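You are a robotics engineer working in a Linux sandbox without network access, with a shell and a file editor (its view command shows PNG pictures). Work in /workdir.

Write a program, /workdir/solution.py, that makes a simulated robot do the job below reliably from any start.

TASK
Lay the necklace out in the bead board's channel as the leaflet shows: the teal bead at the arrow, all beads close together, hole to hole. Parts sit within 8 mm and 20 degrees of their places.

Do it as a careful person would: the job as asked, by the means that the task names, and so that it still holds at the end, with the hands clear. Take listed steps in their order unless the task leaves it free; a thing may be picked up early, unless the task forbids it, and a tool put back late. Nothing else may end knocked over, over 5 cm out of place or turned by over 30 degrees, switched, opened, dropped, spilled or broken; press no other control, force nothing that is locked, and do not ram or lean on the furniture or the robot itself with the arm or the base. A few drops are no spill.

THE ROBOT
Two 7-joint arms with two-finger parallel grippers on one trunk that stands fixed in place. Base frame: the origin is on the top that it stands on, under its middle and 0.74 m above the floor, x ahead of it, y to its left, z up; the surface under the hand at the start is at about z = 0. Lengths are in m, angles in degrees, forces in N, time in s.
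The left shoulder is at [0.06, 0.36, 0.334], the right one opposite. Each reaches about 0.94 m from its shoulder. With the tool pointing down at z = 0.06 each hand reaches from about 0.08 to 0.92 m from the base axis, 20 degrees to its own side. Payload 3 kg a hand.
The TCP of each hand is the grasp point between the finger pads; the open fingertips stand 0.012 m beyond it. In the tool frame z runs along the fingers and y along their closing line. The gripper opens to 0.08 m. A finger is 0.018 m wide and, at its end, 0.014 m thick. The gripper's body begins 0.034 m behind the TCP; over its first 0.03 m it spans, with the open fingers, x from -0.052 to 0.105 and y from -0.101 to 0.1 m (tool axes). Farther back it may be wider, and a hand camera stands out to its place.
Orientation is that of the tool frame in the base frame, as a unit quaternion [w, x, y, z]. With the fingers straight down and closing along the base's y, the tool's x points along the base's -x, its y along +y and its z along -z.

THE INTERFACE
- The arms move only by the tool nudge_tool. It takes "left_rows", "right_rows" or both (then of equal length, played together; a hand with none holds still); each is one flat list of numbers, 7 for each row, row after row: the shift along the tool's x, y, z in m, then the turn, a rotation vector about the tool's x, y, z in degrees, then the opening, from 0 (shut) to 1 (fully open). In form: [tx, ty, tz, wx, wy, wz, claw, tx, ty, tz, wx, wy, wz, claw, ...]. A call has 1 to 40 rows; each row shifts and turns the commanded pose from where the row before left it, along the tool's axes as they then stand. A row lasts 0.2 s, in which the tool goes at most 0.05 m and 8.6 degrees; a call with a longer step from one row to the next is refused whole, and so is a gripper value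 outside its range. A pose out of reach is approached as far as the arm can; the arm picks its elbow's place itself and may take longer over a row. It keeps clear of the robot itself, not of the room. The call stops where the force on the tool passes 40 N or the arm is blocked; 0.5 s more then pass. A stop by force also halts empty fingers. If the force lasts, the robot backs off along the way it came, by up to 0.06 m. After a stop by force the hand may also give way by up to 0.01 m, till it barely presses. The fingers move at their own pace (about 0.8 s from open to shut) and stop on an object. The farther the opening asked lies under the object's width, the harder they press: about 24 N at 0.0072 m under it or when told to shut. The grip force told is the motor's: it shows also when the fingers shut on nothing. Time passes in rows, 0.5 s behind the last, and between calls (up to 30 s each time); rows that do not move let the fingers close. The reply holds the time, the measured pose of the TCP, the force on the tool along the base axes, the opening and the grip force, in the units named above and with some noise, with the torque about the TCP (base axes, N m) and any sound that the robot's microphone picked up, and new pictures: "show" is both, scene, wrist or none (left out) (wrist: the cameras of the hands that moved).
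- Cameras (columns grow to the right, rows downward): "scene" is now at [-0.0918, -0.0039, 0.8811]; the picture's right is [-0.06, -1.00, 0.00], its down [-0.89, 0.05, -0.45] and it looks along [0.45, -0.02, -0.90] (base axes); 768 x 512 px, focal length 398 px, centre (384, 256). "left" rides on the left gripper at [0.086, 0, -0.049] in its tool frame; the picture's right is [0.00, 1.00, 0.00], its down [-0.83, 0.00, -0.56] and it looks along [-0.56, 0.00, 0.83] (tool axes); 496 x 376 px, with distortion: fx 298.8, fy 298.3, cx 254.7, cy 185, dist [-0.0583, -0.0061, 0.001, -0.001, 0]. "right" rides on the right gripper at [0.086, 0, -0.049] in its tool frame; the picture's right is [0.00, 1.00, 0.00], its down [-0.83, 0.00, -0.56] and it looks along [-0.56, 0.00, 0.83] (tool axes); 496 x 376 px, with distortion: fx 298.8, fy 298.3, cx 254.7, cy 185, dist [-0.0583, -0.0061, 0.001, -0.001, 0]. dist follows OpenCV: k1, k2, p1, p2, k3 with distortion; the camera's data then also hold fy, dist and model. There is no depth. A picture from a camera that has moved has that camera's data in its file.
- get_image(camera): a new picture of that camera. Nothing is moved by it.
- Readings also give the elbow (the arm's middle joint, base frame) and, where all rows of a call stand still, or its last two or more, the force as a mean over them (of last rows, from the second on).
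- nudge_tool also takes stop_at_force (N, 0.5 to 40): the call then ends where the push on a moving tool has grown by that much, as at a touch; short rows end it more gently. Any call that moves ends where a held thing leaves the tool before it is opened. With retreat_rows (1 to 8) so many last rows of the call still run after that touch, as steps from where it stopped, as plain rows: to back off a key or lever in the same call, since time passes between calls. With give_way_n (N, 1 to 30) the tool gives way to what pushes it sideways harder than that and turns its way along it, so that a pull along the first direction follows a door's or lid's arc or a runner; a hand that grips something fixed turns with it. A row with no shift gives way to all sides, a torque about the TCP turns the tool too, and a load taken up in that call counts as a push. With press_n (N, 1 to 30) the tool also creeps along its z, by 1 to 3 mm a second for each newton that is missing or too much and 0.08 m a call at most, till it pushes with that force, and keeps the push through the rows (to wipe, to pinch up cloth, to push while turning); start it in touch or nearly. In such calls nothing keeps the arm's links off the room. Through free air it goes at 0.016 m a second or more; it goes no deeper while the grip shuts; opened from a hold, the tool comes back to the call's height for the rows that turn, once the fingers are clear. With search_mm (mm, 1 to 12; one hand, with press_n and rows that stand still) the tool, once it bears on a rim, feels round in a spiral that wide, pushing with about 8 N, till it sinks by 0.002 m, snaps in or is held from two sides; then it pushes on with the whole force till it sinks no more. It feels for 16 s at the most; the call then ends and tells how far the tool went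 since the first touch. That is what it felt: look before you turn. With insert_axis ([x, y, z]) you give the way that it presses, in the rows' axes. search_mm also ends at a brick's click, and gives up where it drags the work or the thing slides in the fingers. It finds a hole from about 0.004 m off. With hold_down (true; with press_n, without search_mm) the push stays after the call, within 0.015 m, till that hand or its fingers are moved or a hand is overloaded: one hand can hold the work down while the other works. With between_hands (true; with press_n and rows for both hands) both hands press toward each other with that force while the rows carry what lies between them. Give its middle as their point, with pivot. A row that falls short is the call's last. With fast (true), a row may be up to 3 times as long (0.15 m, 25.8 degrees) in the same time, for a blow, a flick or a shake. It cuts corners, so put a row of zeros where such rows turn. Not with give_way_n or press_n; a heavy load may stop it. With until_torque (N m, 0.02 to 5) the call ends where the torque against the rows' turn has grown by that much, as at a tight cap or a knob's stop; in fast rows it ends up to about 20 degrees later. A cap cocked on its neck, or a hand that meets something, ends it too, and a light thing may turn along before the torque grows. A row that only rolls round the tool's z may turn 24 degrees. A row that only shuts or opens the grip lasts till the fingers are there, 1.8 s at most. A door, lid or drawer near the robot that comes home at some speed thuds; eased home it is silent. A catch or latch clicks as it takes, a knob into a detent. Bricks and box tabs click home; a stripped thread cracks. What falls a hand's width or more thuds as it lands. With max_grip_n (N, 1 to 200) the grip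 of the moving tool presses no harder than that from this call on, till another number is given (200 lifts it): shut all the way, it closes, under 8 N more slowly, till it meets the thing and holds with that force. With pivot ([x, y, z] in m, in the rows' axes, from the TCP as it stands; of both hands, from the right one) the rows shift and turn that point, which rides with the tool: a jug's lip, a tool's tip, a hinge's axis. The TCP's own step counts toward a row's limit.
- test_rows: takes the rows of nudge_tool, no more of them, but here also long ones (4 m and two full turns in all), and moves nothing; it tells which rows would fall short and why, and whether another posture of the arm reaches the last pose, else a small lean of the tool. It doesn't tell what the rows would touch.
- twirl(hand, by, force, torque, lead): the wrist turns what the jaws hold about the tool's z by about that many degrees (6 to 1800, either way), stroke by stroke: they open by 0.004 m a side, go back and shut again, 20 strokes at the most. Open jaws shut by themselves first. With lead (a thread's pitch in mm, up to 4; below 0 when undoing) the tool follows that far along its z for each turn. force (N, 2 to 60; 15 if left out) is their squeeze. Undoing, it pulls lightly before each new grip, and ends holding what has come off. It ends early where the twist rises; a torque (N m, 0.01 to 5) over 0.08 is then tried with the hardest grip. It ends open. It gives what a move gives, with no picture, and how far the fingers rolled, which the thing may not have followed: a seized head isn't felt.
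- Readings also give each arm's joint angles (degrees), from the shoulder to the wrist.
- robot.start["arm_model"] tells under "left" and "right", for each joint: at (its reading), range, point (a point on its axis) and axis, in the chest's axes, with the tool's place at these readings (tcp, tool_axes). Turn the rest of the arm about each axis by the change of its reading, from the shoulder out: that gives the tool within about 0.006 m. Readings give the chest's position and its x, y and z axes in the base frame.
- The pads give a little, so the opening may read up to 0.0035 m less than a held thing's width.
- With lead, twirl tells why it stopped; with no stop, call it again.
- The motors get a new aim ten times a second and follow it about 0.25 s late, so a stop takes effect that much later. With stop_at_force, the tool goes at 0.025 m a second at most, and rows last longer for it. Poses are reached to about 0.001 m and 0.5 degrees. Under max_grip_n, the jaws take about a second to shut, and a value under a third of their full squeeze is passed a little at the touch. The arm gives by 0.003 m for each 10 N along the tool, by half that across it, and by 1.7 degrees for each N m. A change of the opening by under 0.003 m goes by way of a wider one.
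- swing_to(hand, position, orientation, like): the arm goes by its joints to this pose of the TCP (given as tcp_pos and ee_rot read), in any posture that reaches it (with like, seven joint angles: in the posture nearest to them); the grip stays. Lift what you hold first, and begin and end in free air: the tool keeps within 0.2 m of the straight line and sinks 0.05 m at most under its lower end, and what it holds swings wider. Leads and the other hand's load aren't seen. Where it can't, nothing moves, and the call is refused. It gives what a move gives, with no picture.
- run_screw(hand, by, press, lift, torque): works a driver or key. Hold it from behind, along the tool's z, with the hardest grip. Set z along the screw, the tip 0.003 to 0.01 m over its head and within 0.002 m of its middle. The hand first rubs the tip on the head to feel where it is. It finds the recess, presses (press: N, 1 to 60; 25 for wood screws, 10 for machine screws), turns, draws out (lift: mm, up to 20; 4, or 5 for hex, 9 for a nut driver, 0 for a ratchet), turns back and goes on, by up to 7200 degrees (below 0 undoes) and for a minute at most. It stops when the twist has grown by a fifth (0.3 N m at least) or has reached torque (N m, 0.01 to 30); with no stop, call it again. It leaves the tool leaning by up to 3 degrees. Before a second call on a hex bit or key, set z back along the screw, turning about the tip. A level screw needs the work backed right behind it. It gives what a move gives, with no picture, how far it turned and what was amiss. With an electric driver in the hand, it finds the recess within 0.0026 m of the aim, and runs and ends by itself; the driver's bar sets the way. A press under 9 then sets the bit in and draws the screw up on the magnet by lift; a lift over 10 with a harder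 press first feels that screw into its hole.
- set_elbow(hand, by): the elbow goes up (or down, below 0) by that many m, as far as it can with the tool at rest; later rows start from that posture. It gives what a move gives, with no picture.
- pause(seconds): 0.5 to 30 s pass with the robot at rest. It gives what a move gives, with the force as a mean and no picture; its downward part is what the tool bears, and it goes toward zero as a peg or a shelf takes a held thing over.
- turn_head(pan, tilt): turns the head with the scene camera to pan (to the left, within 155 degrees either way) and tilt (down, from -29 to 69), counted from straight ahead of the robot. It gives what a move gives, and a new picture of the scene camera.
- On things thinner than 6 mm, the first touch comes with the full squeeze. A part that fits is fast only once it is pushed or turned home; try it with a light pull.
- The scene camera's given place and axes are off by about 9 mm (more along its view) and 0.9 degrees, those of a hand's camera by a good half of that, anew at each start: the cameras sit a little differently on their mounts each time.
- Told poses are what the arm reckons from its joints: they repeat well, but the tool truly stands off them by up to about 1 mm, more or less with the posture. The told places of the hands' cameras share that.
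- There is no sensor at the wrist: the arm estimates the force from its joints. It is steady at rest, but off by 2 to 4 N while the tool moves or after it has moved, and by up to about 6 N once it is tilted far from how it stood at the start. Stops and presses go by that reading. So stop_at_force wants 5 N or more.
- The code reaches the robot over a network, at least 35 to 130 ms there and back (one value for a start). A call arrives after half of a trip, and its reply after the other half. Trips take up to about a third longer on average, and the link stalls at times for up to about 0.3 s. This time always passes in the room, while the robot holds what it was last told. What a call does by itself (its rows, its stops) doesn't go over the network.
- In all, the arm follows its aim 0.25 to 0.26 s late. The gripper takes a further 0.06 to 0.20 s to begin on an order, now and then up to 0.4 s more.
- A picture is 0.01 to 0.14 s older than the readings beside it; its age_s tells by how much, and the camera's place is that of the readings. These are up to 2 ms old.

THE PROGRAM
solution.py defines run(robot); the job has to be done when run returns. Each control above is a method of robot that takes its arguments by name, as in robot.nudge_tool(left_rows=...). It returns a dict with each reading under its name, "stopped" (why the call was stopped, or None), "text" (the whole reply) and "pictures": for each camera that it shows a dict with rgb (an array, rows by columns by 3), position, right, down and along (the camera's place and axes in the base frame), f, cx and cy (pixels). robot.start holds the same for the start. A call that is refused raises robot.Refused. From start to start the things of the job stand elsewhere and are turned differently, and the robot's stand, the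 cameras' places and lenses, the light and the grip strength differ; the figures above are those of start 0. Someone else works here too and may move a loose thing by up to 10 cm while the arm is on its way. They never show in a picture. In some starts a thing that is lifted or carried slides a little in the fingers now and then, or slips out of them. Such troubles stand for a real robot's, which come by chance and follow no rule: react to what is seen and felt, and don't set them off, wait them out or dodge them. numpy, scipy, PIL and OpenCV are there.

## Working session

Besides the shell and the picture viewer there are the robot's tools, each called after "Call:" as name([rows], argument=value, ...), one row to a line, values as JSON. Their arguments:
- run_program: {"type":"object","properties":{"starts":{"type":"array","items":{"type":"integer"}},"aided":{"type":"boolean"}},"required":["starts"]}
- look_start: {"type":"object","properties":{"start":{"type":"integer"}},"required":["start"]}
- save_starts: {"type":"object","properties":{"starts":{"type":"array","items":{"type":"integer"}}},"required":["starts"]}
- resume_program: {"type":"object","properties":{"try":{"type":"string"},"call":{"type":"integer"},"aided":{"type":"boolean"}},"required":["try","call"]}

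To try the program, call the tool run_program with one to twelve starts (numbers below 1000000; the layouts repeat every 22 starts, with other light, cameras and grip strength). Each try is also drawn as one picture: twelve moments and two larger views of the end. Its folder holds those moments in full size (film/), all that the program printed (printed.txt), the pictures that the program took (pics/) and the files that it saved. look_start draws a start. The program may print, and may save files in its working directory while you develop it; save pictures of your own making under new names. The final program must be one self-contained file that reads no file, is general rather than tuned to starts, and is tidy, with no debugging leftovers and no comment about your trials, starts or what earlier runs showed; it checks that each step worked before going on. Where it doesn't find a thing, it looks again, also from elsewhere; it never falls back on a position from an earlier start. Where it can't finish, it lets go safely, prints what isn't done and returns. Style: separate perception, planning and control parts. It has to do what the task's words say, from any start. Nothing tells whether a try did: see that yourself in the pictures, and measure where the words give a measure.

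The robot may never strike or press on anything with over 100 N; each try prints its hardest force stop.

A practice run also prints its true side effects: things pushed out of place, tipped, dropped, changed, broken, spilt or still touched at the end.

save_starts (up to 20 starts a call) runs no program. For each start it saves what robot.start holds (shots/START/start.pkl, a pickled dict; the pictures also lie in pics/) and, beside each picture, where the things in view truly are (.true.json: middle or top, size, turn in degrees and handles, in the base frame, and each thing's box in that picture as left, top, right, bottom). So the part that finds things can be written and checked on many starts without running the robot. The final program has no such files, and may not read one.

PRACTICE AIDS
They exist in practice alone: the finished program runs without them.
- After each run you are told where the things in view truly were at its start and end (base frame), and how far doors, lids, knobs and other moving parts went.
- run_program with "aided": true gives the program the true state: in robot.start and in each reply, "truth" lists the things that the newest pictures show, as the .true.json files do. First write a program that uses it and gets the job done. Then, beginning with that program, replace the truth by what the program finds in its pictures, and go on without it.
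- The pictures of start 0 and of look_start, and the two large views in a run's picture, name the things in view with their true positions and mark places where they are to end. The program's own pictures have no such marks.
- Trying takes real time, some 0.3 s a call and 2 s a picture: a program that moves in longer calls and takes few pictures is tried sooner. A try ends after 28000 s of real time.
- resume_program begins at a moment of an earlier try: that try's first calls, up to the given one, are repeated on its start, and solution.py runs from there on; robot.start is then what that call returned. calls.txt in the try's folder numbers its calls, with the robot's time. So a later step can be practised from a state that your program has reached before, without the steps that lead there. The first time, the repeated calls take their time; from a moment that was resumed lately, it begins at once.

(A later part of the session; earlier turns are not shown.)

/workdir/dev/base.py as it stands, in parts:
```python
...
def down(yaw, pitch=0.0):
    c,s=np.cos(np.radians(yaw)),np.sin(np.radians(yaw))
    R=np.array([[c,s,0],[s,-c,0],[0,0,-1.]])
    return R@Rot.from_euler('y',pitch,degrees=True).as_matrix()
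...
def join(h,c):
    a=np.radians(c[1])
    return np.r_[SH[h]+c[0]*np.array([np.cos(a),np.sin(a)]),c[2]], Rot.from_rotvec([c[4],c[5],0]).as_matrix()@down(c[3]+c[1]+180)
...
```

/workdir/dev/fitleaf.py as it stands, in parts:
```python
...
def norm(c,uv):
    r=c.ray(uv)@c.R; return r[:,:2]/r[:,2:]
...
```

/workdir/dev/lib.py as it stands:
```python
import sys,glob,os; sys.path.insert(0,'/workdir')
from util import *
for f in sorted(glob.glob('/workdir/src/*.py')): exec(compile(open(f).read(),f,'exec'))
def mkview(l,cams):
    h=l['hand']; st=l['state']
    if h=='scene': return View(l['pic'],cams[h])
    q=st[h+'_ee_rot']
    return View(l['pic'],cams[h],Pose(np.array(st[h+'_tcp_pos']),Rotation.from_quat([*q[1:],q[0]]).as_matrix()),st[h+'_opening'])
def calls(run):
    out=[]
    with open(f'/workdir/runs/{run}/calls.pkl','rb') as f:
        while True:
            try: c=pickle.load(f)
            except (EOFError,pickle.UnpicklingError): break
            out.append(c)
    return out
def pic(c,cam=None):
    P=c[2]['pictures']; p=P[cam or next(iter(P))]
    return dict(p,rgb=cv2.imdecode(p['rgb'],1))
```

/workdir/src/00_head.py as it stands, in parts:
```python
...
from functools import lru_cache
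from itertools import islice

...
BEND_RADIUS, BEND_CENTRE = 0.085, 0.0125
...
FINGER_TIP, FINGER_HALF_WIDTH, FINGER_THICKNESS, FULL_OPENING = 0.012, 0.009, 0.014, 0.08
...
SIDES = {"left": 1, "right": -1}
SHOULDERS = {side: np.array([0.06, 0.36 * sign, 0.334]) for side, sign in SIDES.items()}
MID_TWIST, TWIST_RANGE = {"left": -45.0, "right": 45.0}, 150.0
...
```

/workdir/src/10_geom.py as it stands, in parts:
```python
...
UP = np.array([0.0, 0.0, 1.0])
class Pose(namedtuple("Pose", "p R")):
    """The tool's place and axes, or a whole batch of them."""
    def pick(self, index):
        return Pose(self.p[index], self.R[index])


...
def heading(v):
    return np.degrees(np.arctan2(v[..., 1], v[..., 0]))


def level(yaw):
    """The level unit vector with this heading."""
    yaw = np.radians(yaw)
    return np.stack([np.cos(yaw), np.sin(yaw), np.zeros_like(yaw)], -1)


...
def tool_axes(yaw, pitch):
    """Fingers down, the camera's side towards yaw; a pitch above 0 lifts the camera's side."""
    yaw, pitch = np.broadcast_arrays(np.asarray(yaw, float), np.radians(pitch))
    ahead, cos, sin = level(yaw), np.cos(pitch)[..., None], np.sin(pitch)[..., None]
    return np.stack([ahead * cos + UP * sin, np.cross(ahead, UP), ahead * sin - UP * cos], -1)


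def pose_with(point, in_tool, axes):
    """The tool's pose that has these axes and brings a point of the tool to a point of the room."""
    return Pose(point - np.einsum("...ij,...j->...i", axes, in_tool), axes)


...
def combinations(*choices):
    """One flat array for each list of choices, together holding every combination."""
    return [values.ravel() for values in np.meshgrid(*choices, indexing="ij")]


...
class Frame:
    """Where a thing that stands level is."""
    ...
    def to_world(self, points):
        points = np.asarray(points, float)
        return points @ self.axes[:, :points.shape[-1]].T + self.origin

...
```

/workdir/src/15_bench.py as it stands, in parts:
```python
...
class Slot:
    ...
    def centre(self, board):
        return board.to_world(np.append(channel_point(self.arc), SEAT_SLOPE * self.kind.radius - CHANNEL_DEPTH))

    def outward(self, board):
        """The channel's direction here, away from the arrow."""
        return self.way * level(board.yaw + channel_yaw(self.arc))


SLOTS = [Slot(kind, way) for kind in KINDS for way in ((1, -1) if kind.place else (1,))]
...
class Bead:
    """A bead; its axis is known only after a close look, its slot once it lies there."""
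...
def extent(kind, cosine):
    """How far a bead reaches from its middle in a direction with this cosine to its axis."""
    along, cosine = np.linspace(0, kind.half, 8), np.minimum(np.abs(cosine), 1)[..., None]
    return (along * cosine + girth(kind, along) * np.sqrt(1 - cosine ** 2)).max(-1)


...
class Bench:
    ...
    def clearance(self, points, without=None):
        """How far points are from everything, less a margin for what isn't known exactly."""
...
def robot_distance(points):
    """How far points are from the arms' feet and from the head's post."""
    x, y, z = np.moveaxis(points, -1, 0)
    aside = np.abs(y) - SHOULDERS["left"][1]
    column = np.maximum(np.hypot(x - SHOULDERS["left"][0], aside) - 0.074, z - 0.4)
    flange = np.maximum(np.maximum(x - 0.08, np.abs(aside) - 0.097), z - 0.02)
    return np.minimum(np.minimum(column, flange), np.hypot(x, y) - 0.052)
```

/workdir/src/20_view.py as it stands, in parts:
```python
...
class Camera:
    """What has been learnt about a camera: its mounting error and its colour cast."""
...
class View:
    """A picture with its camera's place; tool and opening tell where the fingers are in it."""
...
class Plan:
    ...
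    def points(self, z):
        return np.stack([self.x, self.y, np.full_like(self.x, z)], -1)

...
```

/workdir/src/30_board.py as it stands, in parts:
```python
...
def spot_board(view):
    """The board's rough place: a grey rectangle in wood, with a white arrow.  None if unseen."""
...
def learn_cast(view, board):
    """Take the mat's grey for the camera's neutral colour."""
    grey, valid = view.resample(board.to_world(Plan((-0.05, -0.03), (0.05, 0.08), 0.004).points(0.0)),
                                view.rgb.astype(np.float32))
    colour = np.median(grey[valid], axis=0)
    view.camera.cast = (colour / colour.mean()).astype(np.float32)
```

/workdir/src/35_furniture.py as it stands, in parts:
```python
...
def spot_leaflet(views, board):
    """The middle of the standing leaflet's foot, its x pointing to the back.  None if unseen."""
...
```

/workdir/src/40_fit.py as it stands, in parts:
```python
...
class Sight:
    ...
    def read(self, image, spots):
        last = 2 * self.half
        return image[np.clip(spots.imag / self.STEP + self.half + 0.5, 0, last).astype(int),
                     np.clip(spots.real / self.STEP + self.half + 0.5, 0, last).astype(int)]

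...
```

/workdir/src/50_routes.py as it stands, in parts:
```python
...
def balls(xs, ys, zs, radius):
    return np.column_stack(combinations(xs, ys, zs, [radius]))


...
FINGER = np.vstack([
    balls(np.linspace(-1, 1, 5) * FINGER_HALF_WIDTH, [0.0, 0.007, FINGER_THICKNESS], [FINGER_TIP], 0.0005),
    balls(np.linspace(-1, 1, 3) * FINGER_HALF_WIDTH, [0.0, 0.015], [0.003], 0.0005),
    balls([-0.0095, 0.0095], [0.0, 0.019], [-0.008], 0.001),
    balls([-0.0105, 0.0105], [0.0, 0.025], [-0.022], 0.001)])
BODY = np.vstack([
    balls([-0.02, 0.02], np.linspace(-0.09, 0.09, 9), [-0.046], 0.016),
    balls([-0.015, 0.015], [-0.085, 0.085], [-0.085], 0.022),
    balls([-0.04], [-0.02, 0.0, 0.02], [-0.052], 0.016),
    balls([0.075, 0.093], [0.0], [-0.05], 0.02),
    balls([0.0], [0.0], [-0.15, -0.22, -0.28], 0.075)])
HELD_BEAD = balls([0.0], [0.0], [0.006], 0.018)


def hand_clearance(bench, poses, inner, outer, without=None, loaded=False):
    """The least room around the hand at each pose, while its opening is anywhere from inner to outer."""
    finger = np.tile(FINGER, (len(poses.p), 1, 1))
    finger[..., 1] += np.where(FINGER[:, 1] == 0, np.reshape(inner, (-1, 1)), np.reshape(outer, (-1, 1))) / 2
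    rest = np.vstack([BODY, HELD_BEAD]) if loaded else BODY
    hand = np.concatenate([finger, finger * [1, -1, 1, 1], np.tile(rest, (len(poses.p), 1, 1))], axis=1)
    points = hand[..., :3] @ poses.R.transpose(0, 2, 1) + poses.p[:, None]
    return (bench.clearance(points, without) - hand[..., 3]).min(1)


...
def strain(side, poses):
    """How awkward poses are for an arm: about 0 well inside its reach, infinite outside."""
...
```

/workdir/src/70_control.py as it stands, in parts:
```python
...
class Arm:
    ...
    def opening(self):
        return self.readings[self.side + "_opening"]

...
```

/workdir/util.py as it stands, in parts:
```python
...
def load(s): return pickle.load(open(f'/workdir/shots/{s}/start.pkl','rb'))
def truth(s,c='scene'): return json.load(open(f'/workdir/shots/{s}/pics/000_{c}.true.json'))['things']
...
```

```bash
cd /workdir && python - <<'E'
s=open('src/50_routes.py').read()
a=s.index('BODY = '); b=s.index('HELD_BEAD =')
s=s[:a]+'''BODY = np.vstack([
    balls([-0.016, 0.016], np.linspace(-0.094, 0.094, 13), [-0.042], 0.011),
    balls([-0.016, 0.016], np.linspace(-0.08, 0.08, 5), [-0.085], 0.024),
    balls([-0.047], [-0.011, 0.0, 0.011], [-0.046, -0.062], 0.007),
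    balls([0.093], [-0.009, 0.009], [-0.052], 0.007),
    balls([0.080, 0.095], [0.0], [-0.064], 0.014),
    balls([0.0], [0.0], [-0.13], 0.055),
    balls([0.0], [0.0], [-0.21, -0.28], 0.075)])
SELF_MARGIN = 0.026    # the arm keeps this far from the robot's other parts
'''+s[b:]
s=s.replace('''    return (bench.clearance(points, without) - hand[..., 3]).min(1)
''','''    own = robot_distance(points[:, 2 * len(FINGER):][:, :len(BODY)]) - BODY[:, 3] - SELF_MARGIN
    return np.minimum((bench.clearance(points, without) - hand[..., 3]).min(1), own.min(1))
''')
open('src/50_routes.py','w').write(s)
s=open('src/15_bench.py').read()
s=s.replace("np.hypot(x, y) - 0.052)","post)").replace('''    return np.minimum(np.minimum(column''','''    post = np.hypot(x, y) - np.where(z < 0.02, 0.052, 0.03)
    return np.minimum(np.minimum(column''')
open('src/15_bench.py','w').write(s)
E
cat > src/55_moves.py <<'E'


# =============================================================================
# Planning: where to look from, how to take a bead and how to set it down
# =============================================================================

# hold: the bead's middle in the tool frame; width: what the pads close on;
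# opening: that of the fingers on the way down; slot: None for a stop on the mat.
Move = namedtuple("Move", "side grasp release hold width opening slot")

PITCHES = (-34, -29, -23, -16, -8, 0, 8, 16, 25, 35, 44, 50, 54, 57)
RELEASE_GAP, RELEASE_HEIGHT = 0.0025, 0.0004


def cheapest_first(cost, has_room, group):
    """Indices that have room, by rising cost and only the best of each group."""
    order = np.argsort(cost)[:np.isfinite(cost).sum()]
    taken = []
    for first in range(0, len(order), 300):
        part = order[first:first + 300]
        part = part[~np.isin(group[part], taken)]
        for index in part[has_room(part)]:
            if group[index] not in taken:
                taken.append(group[index])
                yield index


class Grasps:
    """Every way of taking a bead with the given yaws and pitches, and what speaks against each."""

    def __init__(self, bench, side, bead, yaws, pitches):
        self.bench, self.bead = bench, bead
        self.stance, aside, depth, gap = combinations(
            np.arange(len(yaws)), np.linspace(-0.005, 0.005, 5), (0.003, 0.0045, 0.006, 0.008), (0.006, 0.003))
        self.pitch = np.asarray(pitches, float)[self.stance]
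        axes = tool_axes(np.asarray(yaws)[self.stance], self.pitch)
        self.hold = np.column_stack([aside, np.zeros_like(aside), FINGER_TIP - depth])
        self.poses = pose_with(bead.centre, self.hold, axes)
        self.axis = bead.axis @ axes
        self.width = 2 * extent(bead.kind, self.axis[:, 1])
        self.opening = self.width + 2 * gap
        self.cost = (strain(side, self.poses) + (self.pitch / 25) ** 2 + 0.6 * (aside / 0.005) ** 2
                     + ((0.008 - depth) / 0.005) ** 2 + 0.5 * (gap < 0.005))

    def has_room(self, index):
        return hand_clearance(self.bench, self.poses.pick(index), self.width[index], self.opening[index], self.bead) > 0

    def can_release(self, index, poses):
        width = self.width[index]
        return hand_clearance(self.bench, poses, width - 0.0015, width + 2 * RELEASE_GAP, self.bead) > 0

    def move(self, side, index, release, slot):
        return Move(side, self.poses.pick(index), release, self.hold[index], self.width[index], self.opening[index], slot)


def direct_moves(bench, side, bead, slot):
    """Costs and moves, best first, that take the bead by its waist straight to its slot."""
    ends = np.array([bead.axis, -bead.axis])
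    slopes = np.degrees(np.arcsin(ends[:, 2]))
    if abs(slopes[0]) > 35:
        return
    end, pitch = combinations([0, 1], PITCHES)
    grasps = Grasps(bench, side, bead, heading(ends)[end], pitch + slopes[end])
    index, facing = combinations(np.arange(len(grasps.cost)), [1, -1])
    pitch = pitch[grasps.stance[index]]
    axes = tool_axes(heading(facing[:, None] * slot.outward(bench.board)), pitch)
    releases = pose_with(slot.centre(bench.board) + UP * RELEASE_HEIGHT, grasps.hold[index], axes)
    cost = grasps.cost[index] + strain(side, releases) + (pitch / 25) ** 2 + 0.6 * (facing < 0) * (slot.arc != 0)

    def has_room(part):
        return grasps.has_room(index[part]) & grasps.can_release(index[part], releases.pick(part))

    for best in cheapest_first(cost, has_room, grasps.stance[index] * 2 + (facing < 0)):
        yield cost[best], grasps.move(side, index[best], releases.pick(best), slot)


def upright_strain(side, point):
    """How awkward it is for an arm to work at a point with the fingers straight down."""
    yaw = heading(point - SHOULDERS[side]) + 180 + MID_TWIST[side]
    return np.minimum(strain(side, Pose(point, tool_axes(yaw, 0.0))), 4.0)


def stopovers(bench, bead, slot):
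    """Free spots on the flat middle of the mat, and how awkward the way on from each is."""
    local = np.column_stack(combinations(np.linspace(-0.04, 0.04, 5), np.linspace(-0.03, 0.07, 6)))
    from_middle = np.hypot(local[:, 0], np.minimum(local[:, 1] - BEND_CENTRE, 0))
    spots = bench.board.to_world(local)
    onward = np.min([upright_strain(side, spots) + upright_strain(side, slot.centre(bench.board)) for side in SIDES], axis=0)
    free = from_middle < 0.045
    for other in bench.beads:
        free &= np.linalg.norm((spots - other.centre)[:, :2], axis=1) > (0.01 if other is bead else 0.04)
    return spots[free], (onward + np.linalg.norm(local - [0.0, 0.02], axis=1) / 0.05)[free]


def stopover_moves(bench, side, bead, slot):
    """Costs and moves, best first, that take the bead any way they can and lay it on the mat."""
    yaws, pitches = combinations(heading(bead.axis) + np.arange(0, 360, 10), PITCHES)
    grasps = Grasps(bench, side, bead, yaws, pitches)
    askew = np.sin(2 * np.arcsin(np.minimum(np.abs(grasps.axis[:, 1]), 1))) ** 2
    pitches = np.array(PITCHES, float)
    rise = np.abs(grasps.axis @ tool_axes(0.0, pitches)[:, 2].T)
    unease = (np.degrees(np.arcsin(np.minimum(rise, 1))) / 20) ** 2 + (pitches / 30) ** 2
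    cost = grasps.cost + 1.5 * askew + unease.min(1)
    spots, onward = stopovers(bench, bead, slot)
    spot, yaw, lean = combinations(np.arange(len(spots)), np.arange(0, 360, 20), np.arange(len(pitches)))
    axes = tool_axes(yaw, pitches[lean])

    for best in islice(cheapest_first(cost, grasps.has_room, grasps.stance), 30):
        height = extent(bead.kind, rise[best, lean]) + RELEASE_HEIGHT
        releases = pose_with(spots[spot] + UP * height[:, None], grasps.hold[best], axes)
        sideways = (axes @ grasps.axis[best])[:, 1] ** 2
        extra = strain(side, releases) + onward[spot] + unease[best, lean] + 0.4 * sideways

        def has_room(part):
            return grasps.can_release(best, releases.pick(part))

        for chosen in islice(cheapest_first(extra, has_room, yaw // 60), 2):
            yield cost[best] - unease[best].min() + extra[chosen], grasps.move(side, best, releases.pick(chosen), None)


def plan_moves(bench, bead, slot, at_work):
    """Moves that bring the bead to its slot or a step nearer to it, best first."""
    for planner in (direct_moves, stopover_moves) if slot_is_free(bench, slot, bead) else (stopover_moves,):
        plans = merge(*[planner(bench, side, bead, slot) for side in SIDES],
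                      key=lambda plan: plan[0] + 0.4 * (plan[1].side != at_work))
        for _, move in islice(plans, 8 if planner is direct_moves else 60):
            yield move


def in_the_way(bench, slot, bead):
    """The loose beads that lie in a slot or too near for the fingers."""
    return [other for other in bench.beads if other is not bead and other.slot is None
            and np.linalg.norm(other.centre - slot.centre(bench.board)) < slot.kind.half + other.kind.half + 0.002]


def slot_is_free(bench, slot, bead):
    return not in_the_way(bench, slot, bead)
E
sed -i 's/^from itertools import islice/from heapq import merge\nfrom itertools import islice/' src/00_head.py
cat > dev/e_slots.py <<'E'
from lib import *
import time
for s in range(22):
    d=load(s); v=View(d['pictures']['scene'],Camera()); b=spot_board(v); learn_cast(v,b); f=spot_leaflet([v],b)
    t=[x for x in truth(s) if x['name']=='bead board'][0]
    board=Frame(np.array([*t['centre'][:2],0.02]),t['yaw']); f.origin=f.origin+board.origin-b.origin
    bench=Bench(board,f); out=[]; t0=time.time()
    for slot in SLOTS:
        k=slot.kind; spots,c=stopovers(bench,None,slot); bead=Bead(k,spots[c.argmin()]+UP*k.radius,level(0.))
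        best=min([x for side in SIDES for x in islice(direct_moves(bench,side,bead,slot),1)],key=lambda x:x[0],default=None)
        out.append('XXX' if best is None else '%.1f'%best[0]+('' if abs(best[1].release.R[2,0])<.01 else '(%d)'%np.degrees(np.arcsin(best[1].release.R[2,0]))))
        bench.beads.append(Bead(k,slot.centre(board),slot.outward(board),slot))
    print(s,t['centre'][:2],t['yaw'],f.origin[:2].round(2),' '.join(out),round(time.time()-t0,1))
E
cd dev && python e_slots.py
```

```text
0 [0.238, -0.074] -98.0 [ 0.45 -0.09] 0.0 0.8 0.3 0.2 0.1 0.1 0.1 0.0 0.1 0.2 0.2 0.2 0.2 0.2 0.2 0.5 0.5 0.5 0.5 0.8
1 [0.278, 0.079] -86.0 [ 0.49 -0.04] 0.0 0.3 0.9 0.0 0.2 0.0 0.1 0.0 0.0 0.2 0.2 0.2 0.2 0.2 0.2 0.5 0.5 0.5 0.5 0.8
2 [0.307, -0.021] -90.0 [ 0.49 -0.1 ] 0.0 0.6 0.4 0.3 0.1 0.1 0.1 0.0 0.1 0.2 0.2 0.2 0.2 0.2 0.2 0.5 0.5 0.5 0.5 0.8
3 [0.25, -0.019] -168.0 [ 0.51 -0.11] 0.1 0.4 0.4 0.2 0.2 0.3 0.2 0.4 0.2 0.7(8) 0.4 0.7 0.4 0.7 0.4 1.0 0.7 1.0 0.7 0.9
4 [0.248, -0.02] -90.0 [ 0.47 -0.  ] 0.1 0.7 0.5 0.2 0.3 0.1 0.1 0.0 0.1 0.2 0.2 0.2 0.2 0.2 0.2 0.5 0.5 0.5 0.5 0.9
5 [0.294, 0.028] -89.0 [0.51 0.04] 0.0 0.4 0.8(8) 0.1 0.2 0.1 0.1 0.1 0.0 0.2 0.2 0.2 0.2 0.2 0.2 0.5 0.5 0.5 0.5 0.9
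6 [0.341, -0.036] -173.0 [ 0.51 -0.02] 0.0 0.4 0.4 0.0 0.1 0.1 0.1 0.1 0.1 0.4 0.2 0.5 1.3(16) 0.8 XXX 1.1 XXX 1.1 XXX 1.2
7 [0.272, 0.082] -1.0 [0.52 0.03] 0.0 0.3 0.6 0.1 0.6 0.3 0.6 0.6 0.6 0.8 0.8 0.8 0.8 0.8 0.8 1.1 1.1 1.1 1.1 0.9
8 [0.206, -0.015] -12.0 [ 0.5  -0.06] 0.1 0.4 0.4 0.1 0.1 0.1 0.1 0.1 4.3(35) 0.2 XXX 0.3 8.0(44) 0.3 1.7(-8) 0.7 0.9 0.7 0.9 1.3
9 [0.259, -0.067] -86.0 [ 0.51 -0.09] 0.0 0.6 0.3 0.1 0.0 0.0 0.1 0.0 0.1 0.2 0.2 0.2 0.2 0.2 0.2 0.5 0.5 0.5 0.5 0.9
10 [0.31, -0.126] -87.0 [ 0.46 -0.13] 0.0 0.7 0.3 0.2 0.0 0.1 0.0 0.0 0.0 0.2 0.2 0.2 0.2 0.2 0.2 0.5 0.5 1.2 0.7 0.9
11 [0.314, 0.092] -92.0 [0.5 0. ] 0.0 0.3 0.8 0.0 0.2 0.0 0.1 0.0 0.0 0.2 0.2 0.2 0.2 0.2 0.2 0.5 0.5 0.5 0.5 0.9
12 [0.3, -0.039] 177.0 [ 0.5  -0.02] 0.1 0.5 0.4 0.2 0.2 0.2 0.2 0.3 0.2 0.5(8) 0.3 0.8 0.3 0.8 0.3 1.1 0.7 1.1 0.7 0.9
13 [0.274, 0.069] 90.0 [0.52 0.13] 0.0 0.7 0.3 0.5(8) 0.0 0.6 0.0 0.4 0.0 0.4 0.2 0.3 0.3 0.3 0.3 0.6 0.7 0.7 0.8 0.9
14 [0.268, -0.012] -93.0 [ 0.49 -0.  ] 0.1 0.7(8) 0.5 0.2 0.2 0.1 0.1 0.0 0.1 0.2 0.2 0.2 0.2 0.2 0.2 0.5 0.5 0.5 0.5 0.9
15 [0.316, -0.033] -89.0 [0.52 0.08] 0.0 0.7 0.4 0.2 0.1 0.1 0.1 0.0 0.1 0.2 0.2 0.2 0.2 0.2 0.2 0.5 0.5 0.5 0.5 0.9
16 [0.282, -0.005] -92.0 [0.53 0.07] 0.1 0.6 0.5 0.3 0.2 0.1 0.1 0.0 0.0 0.2 0.2 0.2 0.2 0.2 0.2 0.5 0.5 0.5 0.5 0.9
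17 [0.291, 0.09] -86.0 [0.52 0.15] 0.0 0.3 0.9 0.0 0.2 0.0 0.1 0.0 0.0 0.2 0.2 0.2 0.2 0.2 0.2 0.5 0.5 0.5 0.5 0.9
18 [0.291, -0.009] -90.0 [ 0.5  -0.06] 0.1 0.6 0.5 0.2 0.2 0.1 0.1 0.0 0.1 0.2 0.2 0.2 0.2 0.2 0.2 0.5 0.5 0.5 0.5 0.9
19 [0.252, -0.016] -91.0 [0.5  0.08] 0.1 0.8 0.5 0.2 0.2 0.1 0.1 0.0 0.1 0.2 0.2 0.2 0.2 0.2 0.2 0.5 0.5 0.5 0.5 0.9
20 [0.313, -0.121] -88.0 [ 0.5  -0.08] 0.0 0.7 0.3 0.2 0.0 0.1 0.0 0.0 0.0 0.2 0.2 0.2 0.2 0.2 0.2 0.5 0.5 0.5 0.5 0.8
21 [0.275, -0.029] -91.0 [ 0.47 -0.12] 0.0 0.8 0.4 0.2 0.2 0.1 0.1 0.0 0.1 0.2 0.2 0.2 0.2 0.2 0.2 0.5 0.5 0.5 0.5 0.8
```

```bash
cd /workdir; ls; ls src dev runs; wc -l src/*.py; cat src/00_head.py src/10_geom.py src/15_bench.py
```

```text
dev
pics
runs
shots
solution.py
src
start0
util.py
v
dev:
base.py
e_board.py
e_fit.py
e_furn.py
e_slots.py
fitboard.py
fitleaf.py
kin0.py
lib.py
prep.py
shim.py
show1.py
show2.py
show3.py
t1.py
t2.py
t3.py
t4.py
t5.py
t6.py
x006.npy

runs:
002_start1
004_start0
005_start0
006_start0
007_start13
007_start14
007_start2
007_start5
008_start0
009_start0
009_start14
009_start9
010_start14
011_start14
012_start14

src:
00_head.py
10_geom.py
15_bench.py
20_view.py
30_board.py
35_furniture.py
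40_fit.py
50_routes.py
55_moves.py
70_control.py
   63 src/00_head.py
  113 src/10_geom.py
  103 src/15_bench.py
  130 src/20_view.py
  128 src/30_board.py
   39 src/35_furniture.py
  181 src/40_fit.py
  115 src/50_routes.py
  137 src/55_moves.py
  108 src/70_control.py
 1117 total
"""Lay the leaflet's necklace out in the bead board's channel.

The parts, in order: the job's data, geometry, perception, planning, control
and the job itself.  Lengths are in m and angles in degrees unless noted.
"""
from collections import namedtuple
from dataclasses import dataclass, field
from functools import lru_cache
from heapq import merge
from itertools import islice

import cv2
import numpy as np
from scipy.optimize import least_squares
from scipy.spatial import cKDTree
from scipy.spatial.transform import Rotation

# =============================================================================
# The job's data
# =============================================================================

# half: half the length along the hole; radius: at the waist; face: radius of
# the flat ends; ribs: how plainly lines run along it; place: arc length from the arrow, as in the leaflet's plan.
Kind = namedtuple("Kind", "name half radius face ribs place")
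KINDS = [
    Kind("teal", 0.0160, 0.0140, 0.0087, 0.1, 0.0),
    Kind("gold", 0.0085, 0.0100, 0.0062, 0.5, 0.0266),
    Kind("red", 0.0120, 0.0120, 0.0074, 0.1, 0.0491),
    Kind("white", 0.0095, 0.0105, 0.0065, 0.5, 0.0726),
    Kind("blue", 0.0115, 0.0110, 0.0068, 0.1, 0.0956),
    Kind("orange", 0.0095, 0.0100, 0.0062, 0.2, 0.1186),
    Kind("green", 0.0105, 0.0095, 0.0059, 0.1, 0.1403),
    Kind("purple", 0.0090, 0.0090, 0.0056, 0.2, 0.1612),
    Kind("black", 0.0090, 0.0085, 0.0053, 0.1, 0.1803),
    Kind("pink", 0.0090, 0.0080, 0.0050, 0.1, 0.1993),
]
HOLE_RADIUS = 0.0017

# The bead board, in its own frame: the arrow points along -y.
BOARD_HALF = np.array([0.122, 0.1075])
MAT_HALF = np.array([0.112, 0.0975])
MAT_HEIGHT = 0.020
BEND_RADIUS, BEND_CENTRE = 0.085, 0.0125
CHANNEL_DEPTH, SEAT_SLOPE = 0.0035, 1.12    # a bead's middle is SEAT_SLOPE radii above the channel's bottom
ARROW = np.array([[0.0, -0.060], [0.008, -0.0395], [-0.008, -0.0395]])

TRAY_HALF, TRAY_HEIGHT = np.array([0.11, 0.075]), 0.013
LEAFLET_HALF_WIDTH, LEAFLET_HEIGHT, LEAFLET_RUN = 0.21, 0.275, 0.115

# Where the hands don't go: the stores at the back of the bench, and the walls.
BACK_ROW, BACK_ROW_HEIGHT, BACK_WALL, SIDE_WALL, SIDE_WALL_START = 0.60, 0.12, 0.73, 0.60, 0.42

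# The hand, in the tool frame.
CAMERA_MOUNT = np.array([0.086, 0.0, -0.049])
CAMERA_SIGHT = np.array([-0.56, 0.0, 0.83])
FINGER_TIP, FINGER_HALF_WIDTH, FINGER_THICKNESS, FULL_OPENING = 0.012, 0.009, 0.014, 0.08

# The arms.  Twist is the tool's yaw, counted from "camera towards the shoulder".
SIDES = {"left": 1, "right": -1}
SHOULDERS = {side: np.array([0.06, 0.36 * sign, 0.334]) for side, sign in SIDES.items()}
MID_TWIST, TWIST_RANGE = {"left": -45.0, "right": 45.0}, 150.0
WRIST_BACK, WRIST_OFFSET, WRIST_NEAREST, WRIST_FARTHEST = 0.207, 0.088, 0.24, 0.70
REST_JOINTS = [0.0, -38.0, 0.0, 120.0, 0.0, 98.0, 0.0]

# =============================================================================
# Geometry
# =============================================================================

UP = np.array([0.0, 0.0, 1.0])


class Pose(namedtuple("Pose", "p R")):
    """The tool's place and axes, or a whole batch of them."""

    def pick(self, index):
        return Pose(self.p[index], self.R[index])


def unit(v):
    return v / np.linalg.norm(v, axis=-1, keepdims=True)


def wrap(angle):
    return (angle + 180.0) % 360.0 - 180.0


def heading(v):
    return np.degrees(np.arctan2(v[..., 1], v[..., 0]))


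def level(yaw):
    """The level unit vector with this heading."""
    yaw = np.radians(yaw)
    return np.stack([np.cos(yaw), np.sin(yaw), np.zeros_like(yaw)], -1)


def turn(vector):
    """The rotation matrix of a rotation vector in degrees."""
    return cv2.Rodrigues(np.radians(np.asarray(vector, float)))[0]


def turn_between(first, second):
    """The rotation vector, in degrees and in the first frame, that leads to the second."""
    return np.degrees(Rotation.from_matrix(first.T @ second).as_rotvec())


def line_angle(a, b):
    """The angle between two undirected unit vectors."""
    return np.degrees(np.arccos(np.clip(np.abs(a @ b), 0.0, 1.0)))


def tool_axes(yaw, pitch):
    """Fingers down, the camera's side towards yaw; a pitch above 0 lifts the camera's side."""
    yaw, pitch = np.broadcast_arrays(np.asarray(yaw, float), np.radians(pitch))
    ahead, cos, sin = level(yaw), np.cos(pitch)[..., None], np.sin(pitch)[..., None]
    return np.stack([ahead * cos + UP * sin, np.cross(ahead, UP), ahead * sin - UP * cos], -1)


def pose_with(point, in_tool, axes):
    """The tool's pose that has these axes and brings a point of the tool to a point of the room."""
    return Pose(point - np.einsum("...ij,...j->...i", axes, in_tool), axes)


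def shifted(pose, shift):
    return Pose(pose.p + shift, pose.R)


def raised(pose, height):
    return shifted(pose, UP * max(height - pose.p[2], 0.0))


def combinations(*choices):
    """One flat array for each list of choices, together holding every combination."""
    return [values.ravel() for values in np.meshgrid(*choices, indexing="ij")]


def box_distance(local, half):
    """The signed distance of points from a rectangle about the origin."""
    over = np.abs(local) - half
    return np.linalg.norm(np.maximum(over, 0), axis=-1) + np.minimum(over.max(-1), 0)


@dataclass
class Frame:
    """Where a thing that stands level is."""
    origin: np.ndarray
    yaw: float

    @property
    def axes(self):
        return turn([0, 0, self.yaw])

    def to_world(self, points):
        points = np.asarray(points, float)
        return points @ self.axes[:, :points.shape[-1]].T + self.origin

    def to_local(self, points):
        return (np.asarray(points, float) - self.origin) @ self.axes


def channel_point(arc, inset=0.0):
    """Board coordinates at an arc length from the arrow, inset towards the board's middle."""
    arc = np.asarray(arc, float)
    angle = np.clip(arc / BEND_RADIUS, -np.pi / 2, np.pi / 2)
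    straight = np.abs(arc) - np.abs(angle) * BEND_RADIUS
    radius = BEND_RADIUS - inset
    return np.stack([radius * np.sin(angle), BEND_CENTRE - radius * np.cos(angle) + straight], -1)


def channel_yaw(arc):
    return np.degrees(np.clip(arc / BEND_RADIUS, -np.pi / 2, np.pi / 2))


TICK_NUMBERS = np.array([k for k in range(-21, 22) if k])
TICKS = channel_point(TICK_NUMBERS * 0.01, np.where(TICK_NUMBERS % 5 == 0, 0.020, 0.017))



# =============================================================================
# What is known of the bench
# =============================================================================

@dataclass(frozen=True)
class Slot:
    """A bead's place in the channel, on the one (way = 1) or the other (-1) side of the arrow."""
    kind: Kind
    way: int

    @property
    def arc(self):
        return self.way * self.kind.place

    def centre(self, board):
        return board.to_world(np.append(channel_point(self.arc), SEAT_SLOPE * self.kind.radius - CHANNEL_DEPTH))

    def outward(self, board):
        """The channel's direction here, away from the arrow."""
        return self.way * level(board.yaw + channel_yaw(self.arc))


SLOTS = [Slot(kind, way) for kind in KINDS for way in ((1, -1) if kind.place else (1,))]


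@dataclass(eq=False)
class Bead:
    """A bead; its axis is known only after a close look, its slot once it lies there."""
    kind: Kind
    centre: np.ndarray
    axis: np.ndarray = None
    slot: Slot = None

    def distance(self, points):
        offset = points - self.centre
        if self.axis is None:
            return np.linalg.norm(offset, axis=-1) - np.hypot(self.kind.half, self.kind.face) - 0.001
        along = offset @ self.axis
        across = np.linalg.norm(offset - along[..., None] * self.axis, axis=-1)
        return np.maximum(np.abs(along) - self.kind.half, across - girth(self.kind, along))


def girth(kind, along):
    """A bead's radius this far from its waist."""
    return np.sqrt(kind.radius ** 2 - (kind.radius ** 2 - kind.face ** 2) * np.minimum((along / kind.half) ** 2, 1))


def extent(kind, cosine):
    """How far a bead reaches from its middle in a direction with this cosine to its axis."""
    along, cosine = np.linspace(0, kind.half, 8), np.minimum(np.abs(cosine), 1)[..., None]
    return (along * cosine + girth(kind, along) * np.sqrt(1 - cosine ** 2)).max(-1)


@dataclass
class Bench:
    board: Frame
    leaflet: Frame
    trays: list = field(default_factory=list)
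    beads: list = field(default_factory=list)

    def slabs(self):
        """The board and the trays: their tops' frames and their half sizes."""
        return [(self.board, BOARD_HALF)] + [(tray, TRAY_HALF) for tray in self.trays]

    def ground(self, point):
        """The height of what lies under a point."""
        return max([0.0] + [frame.origin[2] for frame, half in self.slabs()
                            if box_distance(frame.to_local(point)[:2], half) < 0])

    def leaflet_distance(self, points):
        back, aside, up = np.moveaxis(self.leaflet.to_local(points), -1, 0)
        front = (up * LEAFLET_RUN - back * LEAFLET_HEIGHT) / np.hypot(LEAFLET_RUN, LEAFLET_HEIGHT)
        return np.maximum(front, np.maximum(np.abs(aside) - LEAFLET_HALF_WIDTH, up - LEAFLET_HEIGHT))

    def clearance(self, points, without=None):
        """How far points are from everything, less a margin for what isn't known exactly."""
        x, y, z = np.moveaxis(points, -1, 0)
        gap = np.minimum(z, self.leaflet_distance(points) - 0.008)
        gap = np.minimum(gap, np.maximum(BACK_ROW - x, z - BACK_ROW_HEIGHT))
        gap = np.minimum(gap, np.maximum(np.minimum(BACK_WALL - x, SIDE_WALL - np.abs(y)), SIDE_WALL_START - x))
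        gap = np.minimum(gap, robot_distance(points))
        for frame, half in self.slabs():
            local = frame.to_local(points)
            gap = np.minimum(gap, np.maximum(box_distance(local[..., :2], half) - 0.0015, local[..., 2]))
        if z.size:
            low, high = points.reshape(-1, 3).min(0), points.reshape(-1, 3).max(0)
            for bead in self.beads:
                if bead is not without and (bead.centre > low - 0.03).all() and (bead.centre < high + 0.03).all():
                    near = (np.abs(x - bead.centre[0]) < 0.035) & (np.abs(y - bead.centre[1]) < 0.035) & (z < 0.07)
                    gap[near] = np.minimum(gap[near], bead.distance(points[near]) - 0.001)
        return gap


def robot_distance(points):
    """How far points are from the arms' feet and from the head's post."""
    x, y, z = np.moveaxis(points, -1, 0)
    aside = np.abs(y) - SHOULDERS["left"][1]
    column = np.maximum(np.hypot(x - SHOULDERS["left"][0], aside) - 0.074, z - 0.4)
    flange = np.maximum(np.maximum(x - 0.08, np.abs(aside) - 0.097), z - 0.02)
    post = np.hypot(x, y) - np.where(z < 0.02, 0.052, 0.03)
    return np.minimum(np.minimum(column, flange), post)
```

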